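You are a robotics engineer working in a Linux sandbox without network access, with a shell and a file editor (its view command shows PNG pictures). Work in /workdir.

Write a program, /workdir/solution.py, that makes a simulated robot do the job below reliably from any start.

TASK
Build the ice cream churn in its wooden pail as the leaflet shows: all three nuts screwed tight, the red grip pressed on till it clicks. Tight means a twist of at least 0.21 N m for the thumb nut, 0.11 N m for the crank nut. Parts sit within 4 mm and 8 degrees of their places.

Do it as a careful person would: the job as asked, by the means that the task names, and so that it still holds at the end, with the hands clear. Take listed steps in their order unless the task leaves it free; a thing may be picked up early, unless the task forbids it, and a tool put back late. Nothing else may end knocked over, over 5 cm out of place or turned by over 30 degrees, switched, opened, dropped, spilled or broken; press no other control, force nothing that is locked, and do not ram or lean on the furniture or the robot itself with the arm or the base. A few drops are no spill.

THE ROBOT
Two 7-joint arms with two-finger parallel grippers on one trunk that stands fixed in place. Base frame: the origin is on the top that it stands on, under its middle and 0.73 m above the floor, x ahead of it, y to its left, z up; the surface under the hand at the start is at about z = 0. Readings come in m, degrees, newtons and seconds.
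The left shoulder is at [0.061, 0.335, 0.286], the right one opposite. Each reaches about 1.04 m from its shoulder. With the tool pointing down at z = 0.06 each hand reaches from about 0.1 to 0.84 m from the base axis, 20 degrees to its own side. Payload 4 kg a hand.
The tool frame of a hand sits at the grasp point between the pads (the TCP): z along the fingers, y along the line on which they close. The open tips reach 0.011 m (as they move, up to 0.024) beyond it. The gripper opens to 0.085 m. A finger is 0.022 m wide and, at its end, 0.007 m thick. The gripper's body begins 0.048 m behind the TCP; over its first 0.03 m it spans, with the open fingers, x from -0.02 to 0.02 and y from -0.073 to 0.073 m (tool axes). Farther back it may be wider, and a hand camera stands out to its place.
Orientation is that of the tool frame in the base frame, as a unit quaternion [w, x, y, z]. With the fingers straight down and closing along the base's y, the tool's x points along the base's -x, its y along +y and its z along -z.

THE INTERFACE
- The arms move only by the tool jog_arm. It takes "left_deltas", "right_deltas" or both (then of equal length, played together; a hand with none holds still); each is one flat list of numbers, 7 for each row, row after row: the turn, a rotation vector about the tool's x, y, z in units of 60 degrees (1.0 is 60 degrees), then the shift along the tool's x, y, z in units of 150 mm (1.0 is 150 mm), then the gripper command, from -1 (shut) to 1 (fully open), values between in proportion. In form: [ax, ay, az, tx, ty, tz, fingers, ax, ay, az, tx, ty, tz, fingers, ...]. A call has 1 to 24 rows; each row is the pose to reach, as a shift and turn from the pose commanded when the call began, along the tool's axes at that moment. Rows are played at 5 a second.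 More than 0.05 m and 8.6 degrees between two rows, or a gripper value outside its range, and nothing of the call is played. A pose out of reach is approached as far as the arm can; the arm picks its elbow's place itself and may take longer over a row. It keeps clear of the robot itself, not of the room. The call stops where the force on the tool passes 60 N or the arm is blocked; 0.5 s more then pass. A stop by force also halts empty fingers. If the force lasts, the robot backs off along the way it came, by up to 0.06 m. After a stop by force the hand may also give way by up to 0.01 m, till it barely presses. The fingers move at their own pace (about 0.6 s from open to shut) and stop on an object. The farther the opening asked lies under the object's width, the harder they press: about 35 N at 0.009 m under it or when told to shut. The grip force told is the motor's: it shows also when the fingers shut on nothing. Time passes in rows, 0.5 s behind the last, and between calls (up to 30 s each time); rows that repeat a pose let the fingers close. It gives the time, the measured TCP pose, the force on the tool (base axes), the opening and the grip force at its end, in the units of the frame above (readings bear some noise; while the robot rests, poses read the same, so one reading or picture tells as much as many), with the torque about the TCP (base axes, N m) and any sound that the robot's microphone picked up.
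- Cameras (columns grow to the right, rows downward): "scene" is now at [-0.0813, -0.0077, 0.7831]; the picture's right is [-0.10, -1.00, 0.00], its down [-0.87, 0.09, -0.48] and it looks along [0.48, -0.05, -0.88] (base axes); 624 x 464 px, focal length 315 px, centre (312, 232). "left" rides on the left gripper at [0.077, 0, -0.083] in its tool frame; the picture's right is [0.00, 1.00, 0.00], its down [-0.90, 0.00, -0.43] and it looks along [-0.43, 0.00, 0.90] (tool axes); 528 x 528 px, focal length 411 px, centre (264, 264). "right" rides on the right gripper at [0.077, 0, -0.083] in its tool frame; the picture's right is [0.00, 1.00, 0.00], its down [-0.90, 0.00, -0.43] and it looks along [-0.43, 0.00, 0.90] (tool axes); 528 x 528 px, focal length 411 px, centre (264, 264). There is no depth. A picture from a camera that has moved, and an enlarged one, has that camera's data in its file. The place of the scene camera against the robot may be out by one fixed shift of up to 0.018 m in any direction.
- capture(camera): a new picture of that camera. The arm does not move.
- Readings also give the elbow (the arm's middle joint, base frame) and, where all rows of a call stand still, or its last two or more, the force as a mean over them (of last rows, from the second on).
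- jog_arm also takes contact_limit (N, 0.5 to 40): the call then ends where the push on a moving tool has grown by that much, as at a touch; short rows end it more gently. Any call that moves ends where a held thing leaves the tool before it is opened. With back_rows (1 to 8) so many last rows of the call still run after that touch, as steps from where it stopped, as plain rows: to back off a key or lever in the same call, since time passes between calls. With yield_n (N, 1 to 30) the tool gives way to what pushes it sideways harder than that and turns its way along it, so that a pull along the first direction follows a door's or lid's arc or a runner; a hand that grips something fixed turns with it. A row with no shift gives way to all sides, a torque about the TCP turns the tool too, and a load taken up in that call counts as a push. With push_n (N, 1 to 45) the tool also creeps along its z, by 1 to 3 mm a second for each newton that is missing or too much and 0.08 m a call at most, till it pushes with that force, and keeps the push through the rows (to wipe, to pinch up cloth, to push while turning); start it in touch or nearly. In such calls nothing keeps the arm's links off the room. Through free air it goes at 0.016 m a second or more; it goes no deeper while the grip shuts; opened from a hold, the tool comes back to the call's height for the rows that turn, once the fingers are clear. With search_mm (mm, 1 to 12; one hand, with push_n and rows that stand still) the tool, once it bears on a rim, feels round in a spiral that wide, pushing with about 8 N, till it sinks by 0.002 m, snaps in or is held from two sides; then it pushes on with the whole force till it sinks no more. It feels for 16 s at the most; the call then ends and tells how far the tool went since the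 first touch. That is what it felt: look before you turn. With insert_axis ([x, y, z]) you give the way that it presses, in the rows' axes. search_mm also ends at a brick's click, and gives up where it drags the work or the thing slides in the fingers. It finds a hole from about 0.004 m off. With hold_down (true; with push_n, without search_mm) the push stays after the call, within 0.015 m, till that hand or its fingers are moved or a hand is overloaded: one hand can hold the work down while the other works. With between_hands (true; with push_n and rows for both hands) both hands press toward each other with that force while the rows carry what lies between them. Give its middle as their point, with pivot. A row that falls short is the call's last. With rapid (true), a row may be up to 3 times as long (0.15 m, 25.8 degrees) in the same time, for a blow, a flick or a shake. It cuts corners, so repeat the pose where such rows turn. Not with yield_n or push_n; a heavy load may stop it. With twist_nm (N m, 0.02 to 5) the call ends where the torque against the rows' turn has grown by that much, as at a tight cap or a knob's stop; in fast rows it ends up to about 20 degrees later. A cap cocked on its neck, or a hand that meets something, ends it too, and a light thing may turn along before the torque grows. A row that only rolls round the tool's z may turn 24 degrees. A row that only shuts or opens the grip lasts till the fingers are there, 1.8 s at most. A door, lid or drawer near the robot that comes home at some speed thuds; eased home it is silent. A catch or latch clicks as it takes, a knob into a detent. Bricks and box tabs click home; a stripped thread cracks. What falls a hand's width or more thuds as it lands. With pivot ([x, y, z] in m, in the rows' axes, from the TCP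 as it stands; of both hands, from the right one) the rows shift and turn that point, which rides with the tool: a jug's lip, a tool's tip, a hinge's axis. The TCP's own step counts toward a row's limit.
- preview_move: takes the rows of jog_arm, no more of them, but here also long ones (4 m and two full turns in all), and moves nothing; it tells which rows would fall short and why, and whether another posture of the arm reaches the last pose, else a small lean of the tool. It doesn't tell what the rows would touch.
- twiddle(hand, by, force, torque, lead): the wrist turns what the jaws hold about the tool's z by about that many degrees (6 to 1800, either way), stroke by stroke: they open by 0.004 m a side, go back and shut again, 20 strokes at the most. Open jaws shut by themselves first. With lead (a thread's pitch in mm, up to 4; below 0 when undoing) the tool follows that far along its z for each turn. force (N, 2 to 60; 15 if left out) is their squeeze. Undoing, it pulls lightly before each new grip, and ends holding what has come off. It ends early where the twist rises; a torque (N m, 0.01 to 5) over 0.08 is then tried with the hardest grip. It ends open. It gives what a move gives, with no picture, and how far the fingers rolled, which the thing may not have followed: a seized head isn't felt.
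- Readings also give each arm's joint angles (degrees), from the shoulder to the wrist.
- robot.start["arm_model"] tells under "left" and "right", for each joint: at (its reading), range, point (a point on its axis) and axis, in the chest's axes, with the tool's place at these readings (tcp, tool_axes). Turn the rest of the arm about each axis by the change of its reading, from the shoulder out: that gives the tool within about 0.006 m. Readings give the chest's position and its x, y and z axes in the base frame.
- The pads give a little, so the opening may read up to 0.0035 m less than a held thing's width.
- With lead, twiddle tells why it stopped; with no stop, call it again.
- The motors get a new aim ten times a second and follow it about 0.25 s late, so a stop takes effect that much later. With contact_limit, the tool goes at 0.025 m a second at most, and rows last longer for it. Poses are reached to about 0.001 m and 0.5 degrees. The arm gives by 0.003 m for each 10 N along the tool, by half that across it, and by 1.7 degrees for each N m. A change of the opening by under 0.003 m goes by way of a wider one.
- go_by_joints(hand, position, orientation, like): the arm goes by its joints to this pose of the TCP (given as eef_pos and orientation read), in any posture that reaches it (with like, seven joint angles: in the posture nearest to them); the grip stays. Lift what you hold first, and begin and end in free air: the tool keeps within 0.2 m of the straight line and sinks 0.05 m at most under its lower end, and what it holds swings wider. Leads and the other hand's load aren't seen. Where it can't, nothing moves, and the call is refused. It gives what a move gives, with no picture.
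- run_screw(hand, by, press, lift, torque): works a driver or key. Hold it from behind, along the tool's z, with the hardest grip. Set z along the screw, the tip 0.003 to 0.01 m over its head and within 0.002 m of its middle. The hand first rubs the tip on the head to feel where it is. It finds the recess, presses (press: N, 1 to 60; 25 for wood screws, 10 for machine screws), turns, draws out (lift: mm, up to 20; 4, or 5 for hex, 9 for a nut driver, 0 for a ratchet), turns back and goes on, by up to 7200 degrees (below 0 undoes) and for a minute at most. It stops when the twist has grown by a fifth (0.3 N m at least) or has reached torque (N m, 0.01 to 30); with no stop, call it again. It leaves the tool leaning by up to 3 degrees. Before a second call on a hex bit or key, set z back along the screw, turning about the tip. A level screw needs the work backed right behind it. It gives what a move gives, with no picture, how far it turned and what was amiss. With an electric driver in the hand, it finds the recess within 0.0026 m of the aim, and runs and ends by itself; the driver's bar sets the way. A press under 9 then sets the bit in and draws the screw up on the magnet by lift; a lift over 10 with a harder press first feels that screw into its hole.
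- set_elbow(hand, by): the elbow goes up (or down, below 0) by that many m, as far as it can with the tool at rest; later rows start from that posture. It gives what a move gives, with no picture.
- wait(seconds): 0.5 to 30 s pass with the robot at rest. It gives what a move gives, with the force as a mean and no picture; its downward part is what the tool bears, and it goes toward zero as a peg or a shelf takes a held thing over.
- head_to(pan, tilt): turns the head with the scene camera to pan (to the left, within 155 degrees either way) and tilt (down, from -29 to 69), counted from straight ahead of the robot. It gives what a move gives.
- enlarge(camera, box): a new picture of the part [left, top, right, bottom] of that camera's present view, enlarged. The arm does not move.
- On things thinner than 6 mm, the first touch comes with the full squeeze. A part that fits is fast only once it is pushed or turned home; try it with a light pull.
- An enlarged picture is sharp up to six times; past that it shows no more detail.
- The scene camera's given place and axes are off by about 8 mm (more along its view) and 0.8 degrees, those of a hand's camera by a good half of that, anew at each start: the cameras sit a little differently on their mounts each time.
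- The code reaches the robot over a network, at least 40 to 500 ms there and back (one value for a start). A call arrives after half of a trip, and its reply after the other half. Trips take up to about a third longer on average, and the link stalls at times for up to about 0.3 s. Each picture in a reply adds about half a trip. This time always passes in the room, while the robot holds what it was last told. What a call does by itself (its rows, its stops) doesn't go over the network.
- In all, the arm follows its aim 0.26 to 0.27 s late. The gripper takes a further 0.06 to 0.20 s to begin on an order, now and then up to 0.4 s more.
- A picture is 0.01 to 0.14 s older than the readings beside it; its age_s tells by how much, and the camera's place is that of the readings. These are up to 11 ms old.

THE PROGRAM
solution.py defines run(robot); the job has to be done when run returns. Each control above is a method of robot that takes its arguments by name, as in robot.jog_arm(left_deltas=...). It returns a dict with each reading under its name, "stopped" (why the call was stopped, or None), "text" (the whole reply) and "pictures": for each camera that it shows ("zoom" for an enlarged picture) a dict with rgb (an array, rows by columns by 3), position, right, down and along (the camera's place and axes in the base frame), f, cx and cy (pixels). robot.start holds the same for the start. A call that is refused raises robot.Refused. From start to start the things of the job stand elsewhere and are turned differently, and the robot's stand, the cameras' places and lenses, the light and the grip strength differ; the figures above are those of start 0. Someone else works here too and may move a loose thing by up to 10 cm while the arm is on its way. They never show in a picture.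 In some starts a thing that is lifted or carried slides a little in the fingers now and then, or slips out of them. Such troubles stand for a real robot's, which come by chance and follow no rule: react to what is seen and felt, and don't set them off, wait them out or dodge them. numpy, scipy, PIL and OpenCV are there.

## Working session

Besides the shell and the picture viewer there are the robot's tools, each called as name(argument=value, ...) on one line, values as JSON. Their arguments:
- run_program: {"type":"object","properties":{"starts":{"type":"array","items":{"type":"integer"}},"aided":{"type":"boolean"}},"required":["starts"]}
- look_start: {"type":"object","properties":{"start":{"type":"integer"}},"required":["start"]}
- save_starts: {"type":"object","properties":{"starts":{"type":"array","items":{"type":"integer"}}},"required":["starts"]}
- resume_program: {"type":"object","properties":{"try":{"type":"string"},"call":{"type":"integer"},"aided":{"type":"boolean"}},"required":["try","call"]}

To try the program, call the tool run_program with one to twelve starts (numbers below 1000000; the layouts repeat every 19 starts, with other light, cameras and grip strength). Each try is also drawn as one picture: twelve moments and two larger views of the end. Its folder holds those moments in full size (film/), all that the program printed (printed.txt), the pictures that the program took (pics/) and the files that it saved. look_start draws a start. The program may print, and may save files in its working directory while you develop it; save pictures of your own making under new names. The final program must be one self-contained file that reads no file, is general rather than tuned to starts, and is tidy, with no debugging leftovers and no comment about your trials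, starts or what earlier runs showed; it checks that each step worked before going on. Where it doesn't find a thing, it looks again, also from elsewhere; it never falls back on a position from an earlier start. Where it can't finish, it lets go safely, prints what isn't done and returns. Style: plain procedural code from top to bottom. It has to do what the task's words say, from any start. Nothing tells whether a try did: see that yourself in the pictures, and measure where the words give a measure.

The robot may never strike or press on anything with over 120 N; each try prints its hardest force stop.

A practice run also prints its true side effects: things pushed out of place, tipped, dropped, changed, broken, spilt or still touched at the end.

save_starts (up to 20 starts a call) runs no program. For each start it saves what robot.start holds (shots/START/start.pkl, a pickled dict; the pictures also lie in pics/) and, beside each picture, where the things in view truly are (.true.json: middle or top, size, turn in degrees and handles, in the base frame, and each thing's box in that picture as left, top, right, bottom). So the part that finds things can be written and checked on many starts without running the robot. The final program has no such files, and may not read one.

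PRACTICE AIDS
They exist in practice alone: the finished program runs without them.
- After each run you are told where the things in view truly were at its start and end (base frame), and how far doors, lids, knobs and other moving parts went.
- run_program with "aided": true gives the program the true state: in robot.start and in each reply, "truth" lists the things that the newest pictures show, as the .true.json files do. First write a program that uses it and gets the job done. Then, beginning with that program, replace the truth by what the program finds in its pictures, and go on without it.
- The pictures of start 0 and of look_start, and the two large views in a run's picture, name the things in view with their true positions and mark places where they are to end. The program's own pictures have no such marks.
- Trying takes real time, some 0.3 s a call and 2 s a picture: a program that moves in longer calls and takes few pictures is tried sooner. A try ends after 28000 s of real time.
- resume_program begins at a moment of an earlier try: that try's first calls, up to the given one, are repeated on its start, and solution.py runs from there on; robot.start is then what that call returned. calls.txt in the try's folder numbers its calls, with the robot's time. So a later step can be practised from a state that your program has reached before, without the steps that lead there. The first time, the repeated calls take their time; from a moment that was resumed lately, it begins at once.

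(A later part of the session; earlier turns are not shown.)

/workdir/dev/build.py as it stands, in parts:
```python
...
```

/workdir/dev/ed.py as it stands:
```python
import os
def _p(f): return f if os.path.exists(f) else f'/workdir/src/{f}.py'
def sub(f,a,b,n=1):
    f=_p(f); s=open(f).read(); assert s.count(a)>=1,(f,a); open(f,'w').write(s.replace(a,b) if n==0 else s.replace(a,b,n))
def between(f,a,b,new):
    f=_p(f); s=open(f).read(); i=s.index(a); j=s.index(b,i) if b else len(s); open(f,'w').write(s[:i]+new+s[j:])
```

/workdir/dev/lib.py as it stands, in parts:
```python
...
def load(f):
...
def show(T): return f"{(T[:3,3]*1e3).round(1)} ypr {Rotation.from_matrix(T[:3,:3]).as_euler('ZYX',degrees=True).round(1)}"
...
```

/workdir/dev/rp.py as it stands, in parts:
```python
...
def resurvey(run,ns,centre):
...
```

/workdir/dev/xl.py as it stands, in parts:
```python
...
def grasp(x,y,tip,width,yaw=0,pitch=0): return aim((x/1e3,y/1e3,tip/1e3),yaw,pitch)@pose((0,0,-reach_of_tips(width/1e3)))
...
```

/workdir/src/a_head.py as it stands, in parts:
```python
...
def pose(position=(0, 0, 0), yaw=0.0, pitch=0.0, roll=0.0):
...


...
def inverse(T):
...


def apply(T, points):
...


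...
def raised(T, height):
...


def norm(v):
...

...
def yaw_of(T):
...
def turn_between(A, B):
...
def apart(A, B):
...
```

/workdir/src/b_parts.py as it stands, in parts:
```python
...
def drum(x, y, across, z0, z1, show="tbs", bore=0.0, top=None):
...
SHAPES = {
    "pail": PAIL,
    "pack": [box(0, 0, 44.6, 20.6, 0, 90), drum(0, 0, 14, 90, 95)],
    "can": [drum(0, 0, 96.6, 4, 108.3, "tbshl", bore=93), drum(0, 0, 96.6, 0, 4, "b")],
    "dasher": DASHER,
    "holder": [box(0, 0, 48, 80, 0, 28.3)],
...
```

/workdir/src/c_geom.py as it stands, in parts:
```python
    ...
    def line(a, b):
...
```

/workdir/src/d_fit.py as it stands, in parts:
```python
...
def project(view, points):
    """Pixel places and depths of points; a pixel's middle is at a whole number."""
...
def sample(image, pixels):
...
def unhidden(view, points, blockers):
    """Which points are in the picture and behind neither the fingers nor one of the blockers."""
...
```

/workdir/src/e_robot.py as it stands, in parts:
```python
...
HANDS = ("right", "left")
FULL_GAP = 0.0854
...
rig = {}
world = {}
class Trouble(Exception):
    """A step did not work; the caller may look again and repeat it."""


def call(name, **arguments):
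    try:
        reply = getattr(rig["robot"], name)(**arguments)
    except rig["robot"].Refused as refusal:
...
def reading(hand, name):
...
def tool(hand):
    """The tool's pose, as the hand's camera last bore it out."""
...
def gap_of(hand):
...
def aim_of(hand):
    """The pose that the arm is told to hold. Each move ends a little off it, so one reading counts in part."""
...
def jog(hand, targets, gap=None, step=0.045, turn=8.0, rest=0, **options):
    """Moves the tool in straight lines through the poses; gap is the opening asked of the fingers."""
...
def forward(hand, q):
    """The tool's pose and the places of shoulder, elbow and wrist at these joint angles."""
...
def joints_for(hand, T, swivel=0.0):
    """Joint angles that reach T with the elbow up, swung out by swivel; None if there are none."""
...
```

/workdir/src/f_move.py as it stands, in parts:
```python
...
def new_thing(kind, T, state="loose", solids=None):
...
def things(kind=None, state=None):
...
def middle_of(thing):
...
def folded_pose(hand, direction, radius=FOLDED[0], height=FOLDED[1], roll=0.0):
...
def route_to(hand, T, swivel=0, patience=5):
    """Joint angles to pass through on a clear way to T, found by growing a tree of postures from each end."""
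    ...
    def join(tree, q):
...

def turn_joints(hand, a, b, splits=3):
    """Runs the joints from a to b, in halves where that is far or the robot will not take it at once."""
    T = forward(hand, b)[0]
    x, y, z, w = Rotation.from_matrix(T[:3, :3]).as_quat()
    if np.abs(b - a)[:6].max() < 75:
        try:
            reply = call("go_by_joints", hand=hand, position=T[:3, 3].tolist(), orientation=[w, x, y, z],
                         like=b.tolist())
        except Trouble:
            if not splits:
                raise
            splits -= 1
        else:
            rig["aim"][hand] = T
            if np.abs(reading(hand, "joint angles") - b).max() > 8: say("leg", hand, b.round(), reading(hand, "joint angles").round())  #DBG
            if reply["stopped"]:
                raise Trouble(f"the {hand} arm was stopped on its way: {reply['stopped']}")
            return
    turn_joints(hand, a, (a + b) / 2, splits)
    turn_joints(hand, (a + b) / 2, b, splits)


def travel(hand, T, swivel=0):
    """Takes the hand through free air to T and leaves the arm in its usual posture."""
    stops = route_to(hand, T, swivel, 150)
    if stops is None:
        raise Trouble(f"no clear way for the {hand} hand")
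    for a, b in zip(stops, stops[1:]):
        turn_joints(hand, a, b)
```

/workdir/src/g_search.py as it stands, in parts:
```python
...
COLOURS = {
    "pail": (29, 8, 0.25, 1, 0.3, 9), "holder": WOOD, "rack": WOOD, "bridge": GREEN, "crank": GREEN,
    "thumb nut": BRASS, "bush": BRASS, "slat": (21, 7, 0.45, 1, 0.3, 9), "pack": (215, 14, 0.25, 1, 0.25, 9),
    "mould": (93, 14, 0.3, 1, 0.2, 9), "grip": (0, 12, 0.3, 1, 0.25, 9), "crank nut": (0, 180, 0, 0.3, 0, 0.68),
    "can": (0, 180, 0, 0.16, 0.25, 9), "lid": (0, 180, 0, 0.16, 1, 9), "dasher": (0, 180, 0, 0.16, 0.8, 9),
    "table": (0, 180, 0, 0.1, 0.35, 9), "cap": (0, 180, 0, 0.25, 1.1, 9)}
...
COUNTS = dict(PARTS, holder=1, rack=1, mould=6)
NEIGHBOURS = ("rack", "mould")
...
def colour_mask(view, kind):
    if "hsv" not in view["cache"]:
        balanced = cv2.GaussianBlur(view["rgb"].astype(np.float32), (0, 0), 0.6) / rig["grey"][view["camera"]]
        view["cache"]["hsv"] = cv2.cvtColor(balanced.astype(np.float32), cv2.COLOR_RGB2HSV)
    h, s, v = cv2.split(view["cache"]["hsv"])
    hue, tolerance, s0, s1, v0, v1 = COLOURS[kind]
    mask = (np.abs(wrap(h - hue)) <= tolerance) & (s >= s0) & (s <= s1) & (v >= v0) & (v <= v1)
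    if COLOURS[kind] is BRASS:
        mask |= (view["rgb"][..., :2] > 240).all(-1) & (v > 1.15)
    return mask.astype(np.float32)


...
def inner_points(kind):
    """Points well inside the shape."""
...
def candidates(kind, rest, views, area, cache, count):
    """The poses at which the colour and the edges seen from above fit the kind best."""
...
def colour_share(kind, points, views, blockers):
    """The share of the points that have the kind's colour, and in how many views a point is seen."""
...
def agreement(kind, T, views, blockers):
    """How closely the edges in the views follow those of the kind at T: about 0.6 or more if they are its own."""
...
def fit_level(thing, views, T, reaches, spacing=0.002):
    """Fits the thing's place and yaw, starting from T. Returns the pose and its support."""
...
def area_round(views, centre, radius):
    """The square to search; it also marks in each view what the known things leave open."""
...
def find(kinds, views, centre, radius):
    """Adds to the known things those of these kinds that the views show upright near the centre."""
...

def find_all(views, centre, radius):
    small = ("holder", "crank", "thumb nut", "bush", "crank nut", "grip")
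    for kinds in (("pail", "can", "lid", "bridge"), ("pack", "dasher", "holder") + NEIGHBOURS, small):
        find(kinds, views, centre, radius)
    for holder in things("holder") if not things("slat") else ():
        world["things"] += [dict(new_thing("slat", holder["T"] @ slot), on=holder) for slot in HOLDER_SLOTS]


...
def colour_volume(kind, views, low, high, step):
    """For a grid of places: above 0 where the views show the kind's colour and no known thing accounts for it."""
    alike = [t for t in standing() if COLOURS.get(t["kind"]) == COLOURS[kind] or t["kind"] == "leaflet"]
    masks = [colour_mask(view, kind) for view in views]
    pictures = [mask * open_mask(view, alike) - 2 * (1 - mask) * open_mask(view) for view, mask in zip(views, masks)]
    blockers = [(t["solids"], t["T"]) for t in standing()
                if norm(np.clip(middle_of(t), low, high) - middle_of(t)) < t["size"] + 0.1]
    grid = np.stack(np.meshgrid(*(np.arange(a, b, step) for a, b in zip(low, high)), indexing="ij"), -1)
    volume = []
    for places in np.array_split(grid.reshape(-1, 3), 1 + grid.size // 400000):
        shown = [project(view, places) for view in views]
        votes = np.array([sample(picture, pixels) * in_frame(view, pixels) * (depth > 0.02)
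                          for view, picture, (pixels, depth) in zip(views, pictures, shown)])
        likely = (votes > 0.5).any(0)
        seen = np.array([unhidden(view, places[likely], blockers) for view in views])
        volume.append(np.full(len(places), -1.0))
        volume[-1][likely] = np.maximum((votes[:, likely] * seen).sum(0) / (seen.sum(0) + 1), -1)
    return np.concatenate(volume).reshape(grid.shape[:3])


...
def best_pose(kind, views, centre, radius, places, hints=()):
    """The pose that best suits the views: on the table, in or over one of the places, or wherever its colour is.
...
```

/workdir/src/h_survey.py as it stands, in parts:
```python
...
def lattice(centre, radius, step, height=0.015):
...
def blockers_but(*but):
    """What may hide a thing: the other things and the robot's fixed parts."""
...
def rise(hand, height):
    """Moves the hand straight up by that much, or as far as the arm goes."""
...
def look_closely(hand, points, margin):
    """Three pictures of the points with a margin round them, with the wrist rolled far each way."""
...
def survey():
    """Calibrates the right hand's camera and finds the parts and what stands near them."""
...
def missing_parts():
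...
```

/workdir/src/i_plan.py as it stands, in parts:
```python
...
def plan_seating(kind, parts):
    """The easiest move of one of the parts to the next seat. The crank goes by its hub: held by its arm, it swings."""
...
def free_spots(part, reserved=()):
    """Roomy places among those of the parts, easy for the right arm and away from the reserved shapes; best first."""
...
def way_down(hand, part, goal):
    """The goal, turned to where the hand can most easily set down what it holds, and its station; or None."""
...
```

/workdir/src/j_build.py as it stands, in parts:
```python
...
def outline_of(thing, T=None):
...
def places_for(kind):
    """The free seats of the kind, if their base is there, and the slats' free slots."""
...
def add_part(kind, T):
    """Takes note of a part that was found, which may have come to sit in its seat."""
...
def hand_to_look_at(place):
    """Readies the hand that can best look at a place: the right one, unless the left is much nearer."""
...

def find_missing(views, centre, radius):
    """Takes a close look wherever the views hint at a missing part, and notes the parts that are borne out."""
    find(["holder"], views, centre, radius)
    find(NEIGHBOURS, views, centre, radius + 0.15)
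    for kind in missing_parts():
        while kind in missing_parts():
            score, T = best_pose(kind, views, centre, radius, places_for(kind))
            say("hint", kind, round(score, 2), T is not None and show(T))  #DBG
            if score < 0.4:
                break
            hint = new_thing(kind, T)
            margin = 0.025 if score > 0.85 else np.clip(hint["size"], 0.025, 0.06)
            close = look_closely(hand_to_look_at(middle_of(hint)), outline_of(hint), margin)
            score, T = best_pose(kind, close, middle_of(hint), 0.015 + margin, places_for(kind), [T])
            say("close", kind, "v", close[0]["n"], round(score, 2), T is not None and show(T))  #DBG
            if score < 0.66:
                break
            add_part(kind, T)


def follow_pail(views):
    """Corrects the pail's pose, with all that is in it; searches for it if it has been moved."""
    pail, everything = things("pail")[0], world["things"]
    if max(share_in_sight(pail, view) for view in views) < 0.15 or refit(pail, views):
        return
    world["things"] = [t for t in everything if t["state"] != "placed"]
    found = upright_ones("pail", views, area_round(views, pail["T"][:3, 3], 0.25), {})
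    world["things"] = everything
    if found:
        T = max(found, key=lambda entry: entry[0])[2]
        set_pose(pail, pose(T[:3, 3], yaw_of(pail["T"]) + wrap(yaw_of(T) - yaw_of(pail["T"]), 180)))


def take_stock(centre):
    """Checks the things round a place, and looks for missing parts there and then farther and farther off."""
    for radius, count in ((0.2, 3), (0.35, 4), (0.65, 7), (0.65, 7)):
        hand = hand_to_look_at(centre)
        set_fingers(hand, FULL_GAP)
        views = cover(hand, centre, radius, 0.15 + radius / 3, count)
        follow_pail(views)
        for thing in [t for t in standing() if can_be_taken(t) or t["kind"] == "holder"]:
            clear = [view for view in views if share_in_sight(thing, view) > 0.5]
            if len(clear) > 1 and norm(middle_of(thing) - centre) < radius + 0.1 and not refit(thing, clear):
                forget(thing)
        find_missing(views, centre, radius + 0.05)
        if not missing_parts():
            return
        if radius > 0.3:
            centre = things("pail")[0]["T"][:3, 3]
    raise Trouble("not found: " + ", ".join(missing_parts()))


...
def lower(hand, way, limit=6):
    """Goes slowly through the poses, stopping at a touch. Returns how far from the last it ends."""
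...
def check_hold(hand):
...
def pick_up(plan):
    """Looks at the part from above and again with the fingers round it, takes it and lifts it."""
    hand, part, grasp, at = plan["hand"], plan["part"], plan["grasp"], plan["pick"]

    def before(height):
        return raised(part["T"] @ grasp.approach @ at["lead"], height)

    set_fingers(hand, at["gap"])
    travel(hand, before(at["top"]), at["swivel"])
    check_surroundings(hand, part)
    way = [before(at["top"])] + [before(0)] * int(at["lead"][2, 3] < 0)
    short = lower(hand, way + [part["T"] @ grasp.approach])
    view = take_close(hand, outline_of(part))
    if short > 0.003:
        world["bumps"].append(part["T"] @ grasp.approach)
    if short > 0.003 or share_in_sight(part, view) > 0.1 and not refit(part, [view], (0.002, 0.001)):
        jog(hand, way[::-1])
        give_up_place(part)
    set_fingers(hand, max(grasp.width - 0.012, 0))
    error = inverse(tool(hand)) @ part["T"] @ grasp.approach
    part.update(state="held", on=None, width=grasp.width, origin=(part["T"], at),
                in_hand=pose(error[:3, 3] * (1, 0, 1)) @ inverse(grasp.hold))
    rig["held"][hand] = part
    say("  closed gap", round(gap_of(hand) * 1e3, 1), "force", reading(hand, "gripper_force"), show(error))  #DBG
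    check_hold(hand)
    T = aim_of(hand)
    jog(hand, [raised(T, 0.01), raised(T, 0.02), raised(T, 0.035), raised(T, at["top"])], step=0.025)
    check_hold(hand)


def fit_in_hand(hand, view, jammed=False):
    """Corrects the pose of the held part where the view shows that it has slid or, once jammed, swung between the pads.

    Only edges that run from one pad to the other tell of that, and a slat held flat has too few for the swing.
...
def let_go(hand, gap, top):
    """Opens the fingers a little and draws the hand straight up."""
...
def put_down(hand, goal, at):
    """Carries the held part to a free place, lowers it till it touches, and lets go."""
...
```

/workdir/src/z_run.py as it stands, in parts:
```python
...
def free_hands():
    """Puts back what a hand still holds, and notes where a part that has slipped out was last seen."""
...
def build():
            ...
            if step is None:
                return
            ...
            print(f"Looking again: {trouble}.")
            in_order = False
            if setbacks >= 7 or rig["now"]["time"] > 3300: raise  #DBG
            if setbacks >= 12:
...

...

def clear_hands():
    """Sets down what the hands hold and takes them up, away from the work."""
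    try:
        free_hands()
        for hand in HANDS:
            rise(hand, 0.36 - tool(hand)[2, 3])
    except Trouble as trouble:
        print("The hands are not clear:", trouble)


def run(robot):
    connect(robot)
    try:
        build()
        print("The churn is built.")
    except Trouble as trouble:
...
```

```bash
cd /workdir; cat > /tmp/e.py <<'EOF'
exec(open('/workdir/dev/ed.py').read())
between('g_search','def find_all(','    for holder in things("holder") if not','''def find_all(views, centre, radius):
    """Finds the upright parts, the large ones first, then what stands near them, then the parts half behind that."""
    tall, small = ("pack", "dasher", "holder"), ("crank", "thumb nut", "bush", "crank nut", "grip")
    for kinds in (("pail", "can", "lid", "bridge"), tall, small, NEIGHBOURS, tall + small):
        find(kinds, views, centre, radius + 0.2 * (kinds is NEIGHBOURS))
''')
sub('g_search','''        mask |= (view["rgb"][..., :2] > 240).all(-1) & (v > 1.15)
''','''        mask = mask & ((s > 0.25) | (v > 1.1)) | (view["rgb"][..., :2] > 240).all(-1) & (v > 1.15)
''')
between('j_build','def find_missing(','def follow_pail(','''def next_hint(kind, views, centre, radius, blanks):
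    """The best pose for a part of this kind, and its score, but for the blanks, where a close look showed none."""
    everything = world["things"]
    world["things"] = everything + [new_thing("blank", pose(at), "fixed", [drum(0, 0, 70, -35, 35)]) for at in blanks]
    found = best_pose(kind, views, centre, radius, places_for(kind))
    world["things"] = everything
    return found


def find_missing(views, centre, radius):
    """Takes a close look wherever the views hint at a missing part, and notes the parts that are borne out."""
    find(["holder"], views, centre, radius)
    find(NEIGHBOURS, views, centre, radius + 0.2)
    for kind in missing_parts():
        blanks = []
        while kind in missing_parts() and len(blanks) < (3 if radius > 0.5 else 1):
            score, T = next_hint(kind, views, centre, radius, blanks)
            say("hint", kind, round(score, 2), T is not None and show(T))  #DBG
            if score < 0.4:
                break
            hint = new_thing(kind, T)
            margin = 0.025 if score > 0.85 else np.clip(hint["size"], 0.025, 0.06)
            close = look_closely(hand_to_look_at(middle_of(hint)), outline_of(hint), margin)
            score, T = best_pose(kind, close, middle_of(hint), 0.015 + margin, places_for(kind), [T])
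            say("close", kind, "v", close[0]["n"], round(score, 2), T is not None and show(T))  #DBG
            if score < 0.66:
                blanks.append(middle_of(hint))
            else:
                add_part(kind, T)


''')
sub('g_search','''== COLOURS[kind] or t["kind"] == "leaflet"]''','''== COLOURS[kind] or t["kind"] in ("leaflet", "blank")]''')
sub('j_build','''    raise Trouble("not found: " + ", ".join(missing_parts()))''','''    raise NotFound("not found: " + ", ".join(missing_parts()))''')
sub('e_robot','''    """A step did not work; the caller may look again and repeat it."""
''','''    """A step did not work; the caller may look again and repeat it."""


class NotFound(Trouble):
    """A search of the whole table did not show a part."""
''')
sub('z_run','''            in_order = False
''','''            in_order, setbacks = False, setbacks + 2 * isinstance(trouble, NotFound)
''')
sub('j_build','''    part.update(state="held", on=None, width=grasp.width, origin=(part["T"], at),
                in_hand=pose(error[:3, 3] * (1, 0, 1)) @ inverse(grasp.hold))
''','''    askew = turn_between(grasp.approach, grasp.hold) > 5 and gap_of(hand) > grasp.width + 0.003
    part.update(state="held", on=None, width=gap_of(hand) if askew else grasp.width, origin=(part["T"], at),
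                in_hand=pose(error[:3, 3] * (1, 0, 1)) @ inverse(grasp.approach if askew else grasp.hold))
''')
sub('j_build','''    jog(hand, [raised(T, 0.01), raised(T, 0.02), raised(T, 0.035), raised(T, at["top"])], step=0.025)
    check_hold(hand)
''','''    jog(hand, [raised(T, 0.01), raised(T, 0.02), raised(T, 0.035), raised(T, at["top"])], step=0.025)
    check_hold(hand)
    if askew:
        ways = (way_down(hand, part, pose(spot)) for spot in free_spots(part))
        put_down(hand, *next(filter(None, ways), part["origin"]))
        raise Trouble(f"the {part['kind']} did not turn straight between the fingers")
''')
between('f_move','def turn_joints(','def travel(','''def turn_joints(hand, a, b, splits=3):
    """Runs the joints from a to b, in halves where that is far or the robot will not take it at once.

    A short stretch that the robot still refuses is gone in a straight line.
    """
    T = forward(hand, b)[0]
    x, y, z, w = Rotation.from_matrix(T[:3, :3]).as_quat()
    if np.abs(b - a)[:6].max() < 75:
        try:
            reply = call("go_by_joints", hand=hand, position=T[:3, 3].tolist(), orientation=[w, x, y, z],
                         like=b.tolist())
            rig["aim"][hand] = T
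        except Trouble:
            if not splits and np.abs(reading(hand, "joint angles") - b)[:6].max() > 15:
                raise
            reply = None if splits else jog(hand, [T], step=0.005, turn=4, contact_limit=10)
            splits -= 1
        if reply and reply["stopped"]:
            raise Trouble(f"the {hand} arm was stopped on its way: {reply['stopped']}")
        if reply:
            return
    turn_joints(hand, a, (a + b) / 2, splits)
    turn_joints(hand, (a + b) / 2, b, splits)


''')
between('z_run','def clear_hands(','def run(','''def clear_hands():
    """Sets down what the hands hold, right below them if nothing else works, and takes them up from the work."""
    try:
        free_hands()
    except Trouble as trouble:
        print("A part could not be put back:", trouble)
    for hand in HANDS:
        if rig["held"][hand]:
            T = aim_of(hand)
            lower(hand, [T, raised(T, 0.03 - T[2, 3])], 4)
            let_go(hand, min(gap_of(hand) + 0.01, FULL_GAP), 0.06)
        rise(hand, 0.36 - tool(hand)[2, 3])


''')
EOF
python3 /tmp/e.py && python3 dev/build.py final && python3 dev/lint.py
cat > /tmp/t5.py <<'EOF'
import sys
runs=sys.argv[1:]; sys.argv=sys.argv[:1]
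exec(open('/workdir/dev/rp.py').read())
import os
for run in runs:
    ns=sorted(int(os.path.basename(f).split('_')[0]) for f in glob.glob(f'runs/{run}/pics/*.png') if 'left' not in f and 'scene' not in f)[1:15]
    cs={'153':(.336,-.101),'154':(.268,-.297),'157':(.28,-.3),'158':(.33,-.3),'161':(.333,-.206),'162':(.272,-.058),'164':(.33,-.2)}
    old=None
    if os.path.exists(f'runs/{run}/survey.pkl'):
        old=pickle.load(open(f'runs/{run}/survey.pkl','rb'))[1]['things']; c=[t for t in old if t['kind']=='pail'][0]['T'][:2,3]
    else: c=cs[run[-3:]]
    t0=time.time(); views=resurvey(run,ns,(*c,0))
    print(run,round(time.time()-t0),'missing',missing_parts(),'moulds',len(things('mould')),'rack',[(t['T'][:2,3],round(fit_level(t,views,t['T'],(0.003,0.002),0.003)[1],2)) for t in things('rack')])
    if old: print('   off',[(t['kind'],t['T'][:2,3]) for t in things() if t['kind'] in COUNTS and min([apart(t['T'],o['T']) for o in old if o['kind']==t['kind']]+[9])>0.003])
    else: print('   ',[(t['kind'],t['T'][:2,3]) for t in things() if t['kind'] in ('holder','crank','thumb nut','bush','crank nut','grip')])
    sys.stdout.flush()
EOF
export OMP_NUM_THREADS=1 OPENBLAS_NUM_THREADS=1
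(python3 /tmp/t5.py 046_start153 046_start154 046_start157 046_start158 046_start161 046_start162 046_start164 > /tmp/o5a 2>&1 &); timeout 400 python3 /tmp/t5.py 045_start133 045_start136 045_start137 045_start140 045_start141 045_start144 045_start151; sleep 5; cat /tmp/o5a
```

```text
2646 lines
unused []
dups []
undefined []
long []
2646 lines
blank runs 0
045_start133 47 missing [] moulds 6 rack [(array([0.475, 0.381]), 0.91)]
   off [('mould', array([0.364, 0.469])), ('mould', array([0.279, 0.469]))]
045_start136 46 missing [] moulds 6 rack [(array([0.475, 0.431]), 0.92)]
   off [('mould', array([0.364, 0.519])), ('mould', array([0.279, 0.518]))]
045_start137 48 missing [] moulds 4 rack [(array([0.425, 0.481]), 0.94)]
   off []
045_start140 47 missing ['thumb nut'] moulds 5 rack [(array([0.376, 0.118]), 0.79)]
   off [('mould', array([0.266, 0.22 ])), ('rack', array([0.376, 0.118]))]
045_start141 68 missing [] moulds 6 rack [(array([0.476, 0.131]), 0.96)]
   off [('mould', array([0.365, 0.22 ])), ('mould', array([0.28, 0.22]))]
045_start144 66 missing ['lid'] moulds 2 rack [(array([0.315, 0.075]), 0.92)]
   off []
045_start151 68 missing ['pack'] moulds 6 rack []
   off [('mould', array([0.364, 0.12 ])), ('mould', array([0.28 , 0.118]))]
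046_start153 49 missing [] moulds 5 rack [(array([0.475, 0.431]), 0.94)]
    [('holder', array([0.362, 0.264])), ('bush', array([0.412, 0.091])), ('thumb nut', array([0.166, 0.016])), ('grip', array([ 0.471, -0.342])), ('crank', array([ 0.167, -0.333])), ('thumb nut', array([0.468, 0.297])), ('crank nut', array([ 0.407, -0.453]))]
046_start154 48 missing [] moulds 3 rack []
    [('holder', array([0.407, 0.007])), ('thumb nut', array([0.174, 0.102])), ('bush', array([0.613, 0.065])), ('crank', array([ 0.139, -0.503])), ('grip', array([ 0.055, -0.577])), ('thumb nut', array([0.3  , 0.064])), ('crank nut', array([ 0.497, -0.372]))]
046_start157 47 missing [] moulds 6 rack [(array([0.425, 0.233]), 0.94)]
    [('holder', array([0.349, 0.037])), ('grip', array([ 0.161, -0.634])), ('thumb nut', array([0.177, 0.024])), ('bush', array([ 0.42 , -0.109])), ('crank', array([ 0.146, -0.448])), ('thumb nut', array([ 0.303, -0.101])), ('crank nut', array([ 0.437, -0.641]))]
046_start158 49 missing [] moulds 6 rack [(array([0.475, 0.23 ]), 0.93)]
    [('thumb nut', array([ 0.089, -0.188])), ('grip', array([ 0.248, -0.679])), ('thumb nut', array([ 0.408, -0.09 ])), ('crank', array([ 0.186, -0.307])), ('bush', array([ 0.131, -0.037])), ('crank nut', array([ 0.177, -0.588])), ('holder', array([0.429, 0.012]))]
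046_start161 69 missing ['pack'] moulds 2 rack [(array([0.475, 0.318]), 0.63)]
    [('holder', array([0.43 , 0.128])), ('bush', array([0.279, 0.103])), ('thumb nut', array([0.183, 0.064])), ('thumb nut', array([0.321, 0.168])), ('crank', array([ 0.263, -0.506])), ('grip', array([ 0.536, -0.478])), ('crank nut', array([ 0.084, -0.458]))]
046_start162 66 missing [] moulds 6 rack [(array([0.426, 0.481]), 0.96)]
    [('holder', array([0.377, 0.27 ])), ('grip', array([ 0.502, -0.374])), ('bush', array([ 0.123, -0.056])), ('crank', array([ 0.14 , -0.273])), ('thumb nut', array([0.301, 0.306])), ('thumb nut', array([0.121, 0.119])), ('crank nut', array([ 0.438, -0.137]))]
046_start164 64 missing [] moulds 2 rack [(array([0.476, 0.299]), 0.63)]
    [('holder', array([0.479, 0.098])), ('grip', array([ 0.508, -0.366])), ('crank', array([ 0.371, -0.461])), ('bush', array([0.564, 0.079])), ('thumb nut', array([0.246, 0.031])), ('thumb nut', array([0.328, 0.186])), ('crank nut', array([ 0.418, -0.512]))]
```

```bash
cd /workdir; for s in 140 144 151; do grep -E "hint|close " runs/045_start$s/log.txt | head -3 | cut -c1-160; done; python3 - <<'EOF'
import pickle
for s in (140,151):
    w=pickle.load(open(f'/workdir/runs/045_start{s}/survey.pkl','rb'))[1]
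    print(s,[(t['kind'],t['T'][:2,3].round(3).tolist()) for t in w['things'] if t['kind'] in ('rack','thumb nut','mould','holder','leaflet')])
EOF
cat > /tmp/t6.py <<'EOF'
exec(open('/workdir/dev/rp.py').read())
r,w=pickle.load(open('/tmp/w157.pkl','rb')); rig.update(r); world.update(w)
things('pail')[0]['done']=True
pack=min(things('pack'),key=lambda t:t['T'][0,3])
t0=time.time(); plan=plan_seating('pack',[pack]); g=plan['grasp']; print(plan['hand'],plan['cost'],g.width,turn_between(g.approach,g.hold),time.time()-t0)
pack.update(state='held',width=0.0497,origin=(pack['T'],plan['pick']),in_hand=inverse(g.approach)); rig['held']['right']=pack
ways=(way_down('right',pack,pose(spot)) for spot in free_spots(pack))
goal,at=next(filter(None,ways)); print(goal[:3,3],yaw_of(goal),at,time.time()-t0)
q=joints_for('right',raised(pack['T']@g.approach,plan['pick']['top']),plan['pick']['swivel']); rig['now']=dict(rig['now']); rig['now']['right_joint angles']=q; rig['now']['right_finger_gap']=0.05; rig['gap']['right']=0.034
rig['now']['left_joint angles']=joints_for('left',folded_pose('left',0))
print(route_to('right',raised(goal,at['top'])@g.approach,at['swivel'],150),time.time()-t0)
EOF
python3 /tmp/t6.py
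```

```text
[66 179s] hint pack 0.87 [ 165.5 -400.7   12. ] ypr [89.5  0.   0. ]
[73 210s] close pack v 69 0.96 [ 165.5 -400.8   12. ] ypr [-86.   0.   0.]
[112 315s] hint pack 0.86 [ 196.1 -457.9   12. ] ypr [-28.5   0.    0. ]
[31 80s] hint lid 0.9 [ 715.2 -653.     0. ] ypr [0. 0. 0.]
[38 126s] close lid v 34 0.95 [ 715.2 -652.6    0. ] ypr [0. 0. 0.]
[32 82s] hint pack 0.75 [ 570.6 -805.5    1.5] ypr [66.9  0.8 -0.9]
[39 128s] close pack v 35 0.83 [ 570.  -806.2    0. ] ypr [71.8  0.   0. ]
140 [('holder', [0.267, -0.071]), ('rack', [0.376, 0.131]), ('mould', [0.181, 0.059]), ('mould', [0.265, 0.059]), ('mould', [0.265, 0.14]), ('mould', [0.181, 0.14]), ('thumb nut', [0.014, -0.099]), ('thumb nut', [-0.012, -0.189]), ('leaflet', [0.445, -0.396])]
151 [('holder', [0.544, -0.216]), ('mould', [0.364, 0.039]), ('mould', [0.364, -0.041]), ('mould', [0.279, -0.041]), ('mould', [0.279, 0.038]), ('thumb nut', [0.322, -0.328]), ('thumb nut', [0.059, -0.228]), ('leaflet', [0.544, -0.478])]
right 14.511909651676334 0.0455 14.99999999999999 29.31576895713806
[ 0.432 -0.192  0.   ] 180.0 {'gap': 0.0577, 'top': np.float64(0.19829999999999995), 'stop': np.float64(0.0), 'swivel': 0, 'cost': np.float64(0.0)} 29.495102405548096
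[array([ 28.812,   4.262,  -0.   , 133.668,   6.51 ,  71.597,   8.738]), array([35.748, 29.968, -0.   , 77.049, 18.575, 96.707, 37.531])] 29.61887502670288
```

```bash
cd /workdir; cat > /tmp/t7.py <<'EOF'
exec(open('/workdir/dev/rp.py').read())
import os
run='045_start140'
ns=sorted(int(os.path.basename(f).split('_')[0]) for f in glob.glob(f'runs/{run}/pics/*.png') if 'left' not in f and 'scene' not in f)[1:15]
old=pickle.load(open(f'runs/{run}/survey.pkl','rb'))[1]; c=[t for t in old['things'] if t['kind']=='pail'][0]['T'][:2,3]
print(ns,len(old['views']))
views=resurvey(run,ns,(*c,0)); kind='thumb nut'
print([t['T'][:2,3] for t in things(kind)])
world['things']=[t for t in things() if t['kind']!=kind]; blockers=blockers_but()
for P in ((0.014,-0.099,0),(-0.012,-0.189,0)):
    T,s=fit_level(new_thing(kind,pose()),views,pose(P),(0.005,0.003,0.002),0.003)
    around = lattice(T[:3, 3], 0.05 + norm(inner_points(kind)[:, :2]).max(), 0.02, 0)
    print(T[:3,3],s,agreement(kind,T,views,blockers),colour_share(kind, apply(T, inner_points(kind)[:80]), views, blockers),colour_share("table", around, views, blockers + [(SHAPES[kind], T)]))
    for v in views:
        pts=apply(T,inner_points(kind)[:80]); k=unhidden(v,pts,blockers)
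        if k.any():
            px=project(v,pts[k])[0]; print('  ',v['n'],k.mean(),sample(colour_mask(v,kind),px).mean(),np.median(sample(v['cache']['hsv'],px),axis=0))
area=area_round(views,np.r_[c,0],0.56)
print([(round(float(s),2),P[:2,3]) for s,P in candidates(kind,np.eye(4),views,area,{},6)])
EOF
python3 /tmp/t7.py; head -12 runs/045_start140/log.txt | cut -c1-200
```

```text
[5, 8, 10, 13, 15, 18, 20, 22, 25, 29, 32, 35, 37, 40] 18
[array([ 0.014, -0.099])]
[ 0.014 -0.099  0.   ] 0.9663865546218487 0.6150713462808379 (0.9704745411872864, 1.7625) (0.9916872978210449, 1.3225806451612903)
   37 0.7625 0.93671554 [40.321  0.653  0.891]
   40 1.0 0.9962158 [42.004  0.635  1.381]
[-0.013 -0.189  0.   ] 0.8161371364374713 0.3354997714062354 (0.9025735259056091, 0.425) (1.0, 0.5483870967741935)
   32 0.425 0.9025735 [40.382  0.647  0.825]
[(0.73, array([ 0.016, -0.099])), (0.08, array([ 0.286, -0.93 ]))]
[3 12s] leg right [ -44.   -1.   -0.   94.   16.   95. -116.] [ -29.   -2.   15.   94.   16.   96. -116.]
[7 20s] leg right [-71.   0.  -0.  93.   1.  79. -11.] [-56.  -0.  16.  94.   2.  79. -11.]
[12 29s] mount right [-1.18  3.06  7.65] [-0.031  0.606 -0.55 ] 280 0.00031
[20 49s] mount right [0.01 3.8  1.35] [-0.034  0.482 -0.337] 1022 0.00027
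[27 78s]   turn pail v 23 0
[27 78s]   refit pail v 23 [ 0.26 -0.47] 0.1 sup 0.86 seen 1.0
[30 85s] leg right [ 43.   1.  -0.  93.   2.  85. -68.] [ 24.   2. -20.  92.   3.  85. -69.]
[40 101s] mount right [-0.06  4.6   1.58] [ 0.055  0.494 -0.329] 2394 0.00028
[40 101s] mount change right [0.23 0.34 0.08] [ 0.029 -0.027 -0.038] 104
[40 101s] leaflet [ 0.445  -0.3964] 0.0 0.404 391
[40 101s] STATE survey
[40 101s] STATE place_pail
```

```bash
cd /workdir; cat > /tmp/t8.py <<'EOF'
exec(open('/workdir/dev/rp.py').read())
r,w=pickle.load(open('/tmp/w153.pkl','rb')); rig.update(r); world.update(w); views=world['views']
world['things']=[t for t in things() if t['kind']!='rack']
centre=np.array((0.336,-0.101,0)); blanks=[]
for k in range(2):
    s,T=next_hint('thumb nut',views,centre,0.6,blanks); print(s,None if T is None else T[:3,3],len(things()))
    blanks.append(middle_of(new_thing('thumb nut',T)))
EOF
python3 /tmp/t8.py; cp solution.py final_v2.py; md5sum solution.py
```

```text
0.9416248339934509 [0.468 0.297 0.   ] 25
0.6073546288260995 [-0.245  0.048  0.015] 25
76a7b8234c1e82614ced3c5a66d70137  solution.py
```

run_program(starts=[157,172,176,166,167,168,169], aided=false)

```text
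start 157: the program ran to its end; ended at 2244 s after 961 calls; force stops 0; side effects: none; picture: runs/047_start157/film.png
truly, at the start (base frame, m): churn pail middle [0.28, -0.3, 0.089], turned -90.0 degrees; freezer pack middle [0.429, -0.301, 0.048], turned 159.0 degrees; freezer pack middle [0.456, -0.403, 0.048], turned 179.0 degrees; freezer pack middle [0.503, -0.58, 0.048], turned -114.0 degrees; freezer pack middle [0.356, -0.127, 0.048], turned 67.0 degrees; freezer pack middle [0.432, -0.575, 0.048], turned -168.0 degrees; freezer pack middle [0.147, -0.324, 0.048], turned -34.0 degrees; scraper slat middle [0.347, 0.055, 0.054], turned 5.0 degrees; scraper slat middle [0.35, 0.015, 0.054], turned 5.0 degrees; churn can middle [0.197, -0.069, 0.054], turned -171.0 degrees; churn dasher middle [0.491, 0.038, 0.093], turned 127.0 degrees; can lid middle [0.308, -0.609, 0.014], turned -9.0 degrees; churn bridge middle [0.357, -0.466, 0.008], turned -7.0 degrees; bearing bush middle [0.419, -0.11, 0.01], turned 158.0 degrees; thumb nut middle [0.303, -0.102, 0.009], turned -102.0 degrees; thumb nut middle [0.176, 0.023, 0.009], turned 106.0 degrees
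truly, at the end (base frame, m): churn pail middle [0.28, -0.299, 0.089], turned -90.0 degrees; freezer pack middle [0.247, -0.356, 0.06], turned 150.0 degrees; freezer pack middle [0.215, -0.299, 0.06], turned -88.0 degrees; freezer pack middle [0.347, -0.3, 0.06], turned 89.0 degrees; freezer pack middle [0.247, -0.241, 0.06], turned -150.0 degrees; freezer pack middle [0.314, -0.242, 0.06], turned 151.0 degrees; freezer pack middle [0.313, -0.356, 0.06], turned 29.0 degrees; churn can middle [0.281, -0.299, 0.066], turned 171.0 degrees; can lid middle [0.281, -0.298, 0.126], turned 36.0 degrees; churn bridge middle [0.281, -0.299, 0.158], turned 90.0 degrees; bearing bush middle [0.281, -0.298, 0.163], turned 132.0 degrees; churn crank middle [0.28, -0.328, 0.194], turned -91.0 degrees; thumb nut middle [0.28, -0.4, 0.174], turned 179.0 degrees; thumb nut middle [0.28, -0.198, 0.174], turned 74.0 degrees; crank nut middle [0.281, -0.298, 0.199], turned -112.0 degrees; crank grip middle [0.28, -0.36, 0.203], turned -31.0 degrees
Looking again: the pack did not turn straight between the fingers.
Looking again: the bridge is not properly between the fingers.
Looking again: the bridge is not properly between the fingers.
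Looking again: the bridge does not go in.
Looking again: the bridge does not go in.
Looking again: the bridge does not go in.
Looking again: the bridge does not go in.
Looking again: the bridge does not go in.
Looking again: the bridge does not go in.
Looking again: the bridge is not properly between the fingers.
The churn is built.

start 172: the program ran to its end; ended at 1329 s after 587 calls; force stops 0; side effects: none; picture: runs/047_start172/film.png
truly, at the start (base frame, m): churn pail middle [0.336, -0.101, 0.089], turned -90.0 degrees; freezer pack middle [0.483, -0.026, 0.048], turned -94.0 degrees; freezer pack middle [0.475, -0.079, 0.048], turned -173.0 degrees; freezer pack middle [0.479, 0.043, 0.048], turned 42.0 degrees; freezer pack middle [0.494, -0.155, 0.048], turned -140.0 degrees; freezer pack middle [0.502, -0.43, 0.048], turned 136.0 degrees; freezer pack middle [0.49, -0.228, 0.048], turned -69.0 degrees; scraper slat middle [0.37, 0.283, 0.054], turned -22.0 degrees; scraper slat middle [0.355, 0.246, 0.054], turned -22.0 degrees; churn can middle [0.28, 0.133, 0.054], turned -160.0 degrees; churn dasher middle [0.515, 0.198, 0.093], turned -44.0 degrees; can lid middle [0.309, -0.384, 0.014], turned -96.0 degrees; churn bridge middle [0.335, -0.259, 0.008], turned 3.0 degrees; bearing bush middle [0.412, 0.091, 0.01], turned 124.0 degrees; churn crank middle [0.187, -0.354, 0.023], turned -47.0 degrees; thumb nut middle [0.165, 0.016, 0.009], turned -171.0 degrees
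truly, at the end (base frame, m): churn pail middle [0.335, -0.101, 0.089], turned -90.0 degrees; freezer pack middle [0.304, -0.045, 0.06], turned -151.0 degrees; freezer pack middle [0.4, -0.102, 0.06], turned -91.0 degrees; freezer pack middle [0.303, -0.157, 0.06], turned -30.0 degrees; freezer pack middle [0.271, -0.1, 0.06], turned -91.0 degrees; freezer pack middle [0.368, -0.157, 0.06], turned -150.0 degrees; freezer pack middle [0.368, -0.045, 0.06], turned -29.0 degrees; churn can middle [0.336, -0.1, 0.066], turned -174.0 degrees; churn dasher middle [0.337, -0.1, 0.109], turned -90.0 degrees; can lid middle [0.336, -0.1, 0.126], turned -42.0 degrees; churn bridge middle [0.335, -0.101, 0.158], turned 90.0 degrees; bearing bush middle [0.336, -0.101, 0.163], turned 105.0 degrees; churn crank middle [0.336, -0.13, 0.195], turned -90.0 degrees; thumb nut middle [0.334, -0.202, 0.174], turned 156.0 degrees; thumb nut middle [0.336, 0.0, 0.174], turned 175.0 degrees; crank nut middle [0.337, -0.1, 0.199], turned -112.0 degrees
The churn is built.

start 176: the program ran to its end; ended at 2769 s after 1024 calls; force stops 0; side effects: none; picture: runs/047_start176/film.png
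truly, at the start (base frame, m): churn pail middle [0.28, -0.3, 0.089], turned -90.0 degrees; freezer pack middle [0.429, -0.301, 0.048], turned 159.0 degrees; freezer pack middle [0.456, -0.403, 0.048], turned 179.0 degrees; freezer pack middle [0.503, -0.58, 0.048], turned -114.0 degrees; freezer pack middle [0.356, -0.127, 0.048], turned 67.0 degrees; freezer pack middle [0.432, -0.575, 0.048], turned -168.0 degrees; freezer pack middle [0.147, -0.324, 0.048], turned -34.0 degrees; scraper slat middle [0.347, 0.055, 0.054], turned 5.0 degrees; scraper slat middle [0.35, 0.015, 0.054], turned 5.0 degrees; churn can middle [0.197, -0.069, 0.054], turned -171.0 degrees; churn dasher middle [0.491, 0.038, 0.093], turned 127.0 degrees; can lid middle [0.308, -0.609, 0.014], turned -9.0 degrees; churn bridge middle [0.357, -0.466, 0.008], turned -7.0 degrees; bearing bush middle [0.419, -0.11, 0.01], turned 158.0 degrees; thumb nut middle [0.303, -0.102, 0.009], turned -102.0 degrees; thumb nut middle [0.176, 0.023, 0.009], turned 106.0 degrees
truly, at the end (base frame, m): churn pail middle [0.274, -0.3, 0.089], turned -86.0 degrees; freezer pack middle [0.209, -0.305, 0.06], turned 93.0 degrees; freezer pack middle [0.238, -0.247, 0.06], turned -145.0 degrees; freezer pack middle [0.303, -0.242, 0.06], turned -26.0 degrees; freezer pack middle [0.244, -0.36, 0.06], turned 154.0 degrees; freezer pack middle [0.309, -0.354, 0.06], turned -146.0 degrees; freezer pack middle [0.339, -0.295, 0.06], turned 94.0 degrees; churn can middle [0.275, -0.3, 0.066], turned 73.0 degrees; can lid middle [0.275, -0.3, 0.126], turned 52.0 degrees; churn bridge middle [0.274, -0.301, 0.158], turned 94.0 degrees; bearing bush middle [0.275, -0.3, 0.163], turned 138.0 degrees; churn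 crank middle [0.277, -0.33, 0.195], turned -86.0 degrees; thumb nut middle [0.28, -0.401, 0.174], turned -177.0 degrees; thumb nut middle [0.267, -0.199, 0.174], turned 76.0 degrees; crank nut middle [0.275, -0.299, 0.199], turned -124.0 degrees; crank grip middle [0.279, -0.362, 0.203], turned -41.0 degrees
Looking again: no clear way for the right hand.
Looking again: the pack has slipped out.
Looking again: no clear way for the left hand.
Looking again: the pack had to be dragged.
Looking again: the pack had to be dragged.
Looking again: the pack had to be dragged.
Looking again: the pack had to be dragged.
Looking again: the right arm was stopped on its way: stopped (right hand): the held thing left the tool; the commanded pose is now the measured one.
Looking again: the thumb nut is not where it was.
Looking again: the thumb nut is not where it was.
Looking again: the thumb nut is not where it was.
Looking again: the thumb nut is not where it was.
Looking again: the thumb nut does not go in.
Looking again: the thumb nut is not where it was.
The churn is built.

start 166: the program ran to its end; ended at 1465 s after 594 calls; force stops 0; side effects: none; picture: runs/047_start166/film.png
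truly, at the start (base frame, m): churn pail middle [0.33, 0.0, 0.089], turned -90.0 degrees; freezer pack middle [0.322, 0.254, 0.048], turned -52.0 degrees; freezer pack middle [0.46, -0.012, 0.048], turned -83.0 degrees; freezer pack middle [0.509, -0.073, 0.048], turned -108.0 degrees; freezer pack middle [0.345, 0.155, 0.048], turned 85.0 degrees; freezer pack middle [0.172, 0.09, 0.048], turned 133.0 degrees; freezer pack middle [0.468, -0.156, 0.048], turned 99.0 degrees; scraper slat middle [0.454, 0.32, 0.054], turned 8.0 degrees; scraper slat middle [0.459, 0.28, 0.054], turned 8.0 degrees; churn can middle [0.202, 0.231, 0.054], turned -97.0 degrees; churn dasher middle [0.464, 0.18, 0.093], turned -98.0 degrees; can lid middle [0.372, -0.302, 0.014], turned -104.0 degrees; churn bridge middle [0.147, -0.139, 0.008], turned -69.0 degrees; bearing bush middle [0.335, 0.386, 0.01], turned 21.0 degrees; churn crank middle [0.502, -0.361, 0.023], turned 91.0 degrees; thumb nut middle [0.273, 0.34, 0.009], turned 79.0 degrees
truly, at the end (base frame, m): churn pail middle [0.33, 0.001, 0.089], turned -90.0 degrees; freezer pack middle [0.266, 0.001, 0.06], turned -90.0 degrees; freezer pack middle [0.363, 0.057, 0.06], turned 150.0 degrees; freezer pack middle [0.298, -0.055, 0.06], turned 150.0 degrees; freezer pack middle [0.395, 0.0, 0.06], turned 89.0 degrees; freezer pack middle [0.298, 0.057, 0.06], turned 31.0 degrees; freezer pack middle [0.363, -0.055, 0.06], turned 29.0 degrees; churn can middle [0.331, 0.001, 0.066], turned -114.0 degrees; can lid middle [0.332, 0.0, 0.126], turned -52.0 degrees; churn bridge middle [0.331, 0.0, 0.158], turned -90.0 degrees; bearing bush middle [0.332, 0.0, 0.163], turned -15.0 degrees; churn crank middle [0.33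, 0.03, 0.195], turned 95.0 degrees; thumb nut middle [0.33, 0.102, 0.174], turned 45.0 degrees; thumb nut middle [0.331, -0.1, 0.174], turned -126.0 degrees; crank nut middle [0.332, 0.0, 0.199], turned 53.0 degrees; crank grip middle [0.327, 0.062, 0.203], turned -137.0 degrees
The churn is built.

start 167: the program ran to its end; ended at 1631 s after 595 calls; force stops 0; side effects: none; picture: runs/047_start167/film.png
truly, at the start (base frame, m): churn pail middle [0.272, -0.257, 0.089], turned -91.0 degrees; freezer pack middle [0.403, -0.245, 0.048], turned 116.0 degrees; freezer pack middle [0.412, -0.471, 0.048], turned 27.0 degrees; freezer pack middle [0.459, -0.386, 0.048], turned 157.0 degrees; freezer pack middle [0.438, -0.187, 0.048], turned -2.0 degrees; freezer pack middle [0.445, -0.31, 0.048], turned -48.0 degrees; freezer pack middle [0.538, -0.535, 0.048], turned -103.0 degrees; scraper slat middle [0.249, 0.107, 0.054], turned 14.0 degrees; churn can middle [0.081, -0.117, 0.054], turned -7.0 degrees; churn dasher middle [0.403, -0.077, 0.093], turned -83.0 degrees; can lid middle [0.308, -0.598, 0.014], turned -88.0 degrees; churn bridge middle [0.3, -0.41, 0.008], turned 0.0 degrees; bearing bush middle [0.399, 0.024, 0.01], turned 18.0 degrees; thumb nut middle [0.462, 0.111, 0.009], turned 4.0 degrees; thumb nut middle [0.114, 0.099, 0.009], turned -91.0 degrees; crank grip middle [0.093, -0.596, 0.023], turned -11.0 degrees
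truly, at the end (base frame, m): churn pail middle [0.272, -0.258, 0.089], turned -91.0 degrees; freezer pack middle [0.338, -0.259, 0.06], turned 88.0 degrees; freezer pack middle [0.303, -0.315, 0.06], turned 28.0 degrees; freezer pack middle [0.24, -0.2, 0.06], turned -151.0 degrees; freezer pack middle [0.207, -0.256, 0.06], turned 88.0 degrees; freezer pack middle [0.238, -0.314, 0.06], turned -28.0 degrees; freezer pack middle [0.306, -0.202, 0.06], turned -31.0 degrees; churn can middle [0.273, -0.257, 0.066], turned -70.0 degrees; can lid middle [0.273, -0.258, 0.126], turned -29.0 degrees; churn bridge middle [0.273, -0.258, 0.158], turned 89.0 degrees; bearing bush middle [0.273, -0.257, 0.163], turned -19.0 degrees; churn crank middle [0.273, -0.288, 0.194], turned -91.0 degrees; thumb nut middle [0.27, -0.359, 0.174], turned -69.0 degrees; thumb nut middle [0.275, -0.157, 0.174], turned -82.0 degrees; crank nut middle [0.274, -0.257, 0.199], turned 85.0 degrees; crank grip middle [0.273, -0.32, 0.203], turned 73.0 degrees
The churn is built.

start 168: the program ran to its end; ended at 2191 s after 820 calls; force stops 0; side effects: none; picture: runs/047_start168/film.png
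truly, at the start (base frame, m): churn pail middle [0.336, -0.105, 0.089], turned -91.0 degrees; freezer pack middle [0.462, -0.143, 0.048], turned -106.0 degrees; freezer pack middle [0.185, -0.03, 0.048], turned 24.0 degrees; freezer pack middle [0.325, 0.146, 0.048], turned -6.0 degrees; freezer pack middle [0.485, -0.032, 0.048], turned 44.0 degrees; freezer pack middle [0.508, -0.104, 0.048], turned -93.0 degrees; freezer pack middle [0.529, -0.366, 0.048], turned 176.0 degrees; scraper slat middle [0.402, 0.203, 0.054], turned 27.0 degrees; scraper slat middle [0.42, 0.167, 0.054], turned 27.0 degrees; churn can middle [0.21, 0.103, 0.054], turned -73.0 degrees; churn dasher middle [0.465, 0.075, 0.093], turned -90.0 degrees; can lid middle [0.38, -0.384, 0.014], turned -59.0 degrees; churn bridge middle [0.35, -0.26, 0.008], turned 0.0 degrees; bearing bush middle [0.255, 0.212, 0.01], turned 64.0 degrees; churn crank middle [0.187, -0.42, 0.023], turned -113.0 degrees; thumb nut middle [0.174, 0.219, 0.009], turned 142.0 degrees
truly, at the end (base frame, m): churn pail middle [0.335, -0.104, 0.089], turned -91.0 degrees; freezer pack middle [0.369, -0.048, 0.06], turned -30.0 degrees; freezer pack middle [0.304, -0.048, 0.06], turned 28.0 degrees; freezer pack middle [0.401, -0.105, 0.06], turned 88.0 degrees; freezer pack middle [0.27, -0.103, 0.06], turned -91.0 degrees; freezer pack middle [0.367, -0.161, 0.06], turned -152.0 degrees; freezer pack middle [0.303, -0.159, 0.06], turned 149.0 degrees; scraper slat middle [0.336, -0.072, 0.066], turned 90.0 degrees; scraper slat middle [0.336, -0.134, 0.066], turned -90.0 degrees; churn can middle [0.336, -0.104, 0.066], turned -89.0 degrees; churn dasher middle [0.336, -0.103, 0.109], turned -90.0 degrees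; can lid middle [0.336, -0.103, 0.126], turned -6.0 degrees; churn bridge middle [0.335, -0.104, 0.158], turned 89.0 degrees; bearing bush middle [0.336, -0.104, 0.163], turned 14.0 degrees; churn crank middle [0.336, -0.133, 0.195], turned -90.0 degrees; thumb nut middle [0.333, -0.205, 0.174], turned 149.0 degrees
Looking again: the pack is not properly between the fingers.
Looking again: not found: pack.
Looking again: the pack is not where it was.
Looking again: the pack had to be dragged.
Looking again: the bridge is not properly between the fingers.
Looking again: the right arm was stopped on its way: stopped (right hand): the held thing left the tool; the commanded pose is now the measured one.
The churn is built.

start 169: the program ran to its end; ended at 1763 s after 727 calls; force stops 0; side effects: none; picture: runs/047_start169/film.png
truly, at the start (base frame, m): churn pail middle [0.229, -0.123, 0.089], turned 180.0 degrees; freezer pack middle [0.163, 0.043, 0.048], turned -37.0 degrees; freezer pack middle [0.383, 0.026, 0.048], turned 17.0 degrees; freezer pack middle [0.501, -0.252, 0.048], turned 84.0 degrees; freezer pack middle [0.457, -0.098, 0.048], turned -57.0 degrees; freezer pack middle [0.508, -0.033, 0.048], turned -105.0 degrees; freezer pack middle [0.446, -0.183, 0.048], turned -34.0 degrees; scraper slat middle [0.529, 0.217, 0.054], turned -20.0 degrees; scraper slat middle [0.515, 0.179, 0.054], turned -20.0 degrees; churn can middle [0.325, 0.14, 0.054], turned -88.0 degrees; churn dasher middle [0.473, 0.065, 0.093], turned 3.0 degrees; can lid middle [0.433, -0.399, 0.014], turned -21.0 degrees; churn bridge middle [0.35, -0.26, 0.008], turned 0.0 degrees; bearing bush middle [0.444, 0.227, 0.01], turned 101.0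 degrees; churn crank middle [0.282, -0.451, 0.023], turned 13.0 degrees; thumb nut middle [0.105, 0.249, 0.009], turned -77.0 degrees
truly, at the end (base frame, m): churn pail middle [0.229, -0.123, 0.089], turned 179.0 degrees; freezer pack middle [0.285, -0.093, 0.06], turned -60.0 degrees; freezer pack middle [0.229, -0.059, 0.06], turned -180.0 degrees; freezer pack middle [0.173, -0.09, 0.06], turned 58.0 degrees; freezer pack middle [0.285, -0.157, 0.06], turned 59.0 degrees; freezer pack middle [0.172, -0.155, 0.06], turned -61.0 degrees; freezer pack middle [0.228, -0.188, 0.06], turned -1.0 degrees; scraper slat middle [0.258, -0.123, 0.066], turned -178.0 degrees; scraper slat middle [0.196, -0.124, 0.066], turned -178.0 degrees; churn can middle [0.228, -0.124, 0.066], turned -178.0 degrees; churn dasher middle [0.227, -0.123, 0.109], turned -178.0 degrees; can lid middle [0.227, -0.124, 0.126], turned 46.0 degrees; churn bridge middle [0.228, -0.123, 0.158], turned -1.0 degrees; bearing bush middle [0.228, -0.123, 0.163], turned 106.0 degrees; churn crank middle [0.257, -0.123, 0.195], turned 2.0 degrees; thumb nut middle [0.33, -0.125, 0.174], turned 10.0 degrees
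Looking again: the dasher does not go in.
Looking again: the dasher is not properly between the fingers.
Looking again: the right arm was stopped on its way: stopped (right hand): the held thing left the tool; the commanded pose is now the measured one.
Looking again: the dasher is not where it was.
Looking again: the lid is not where it was.
The churn is built.
```

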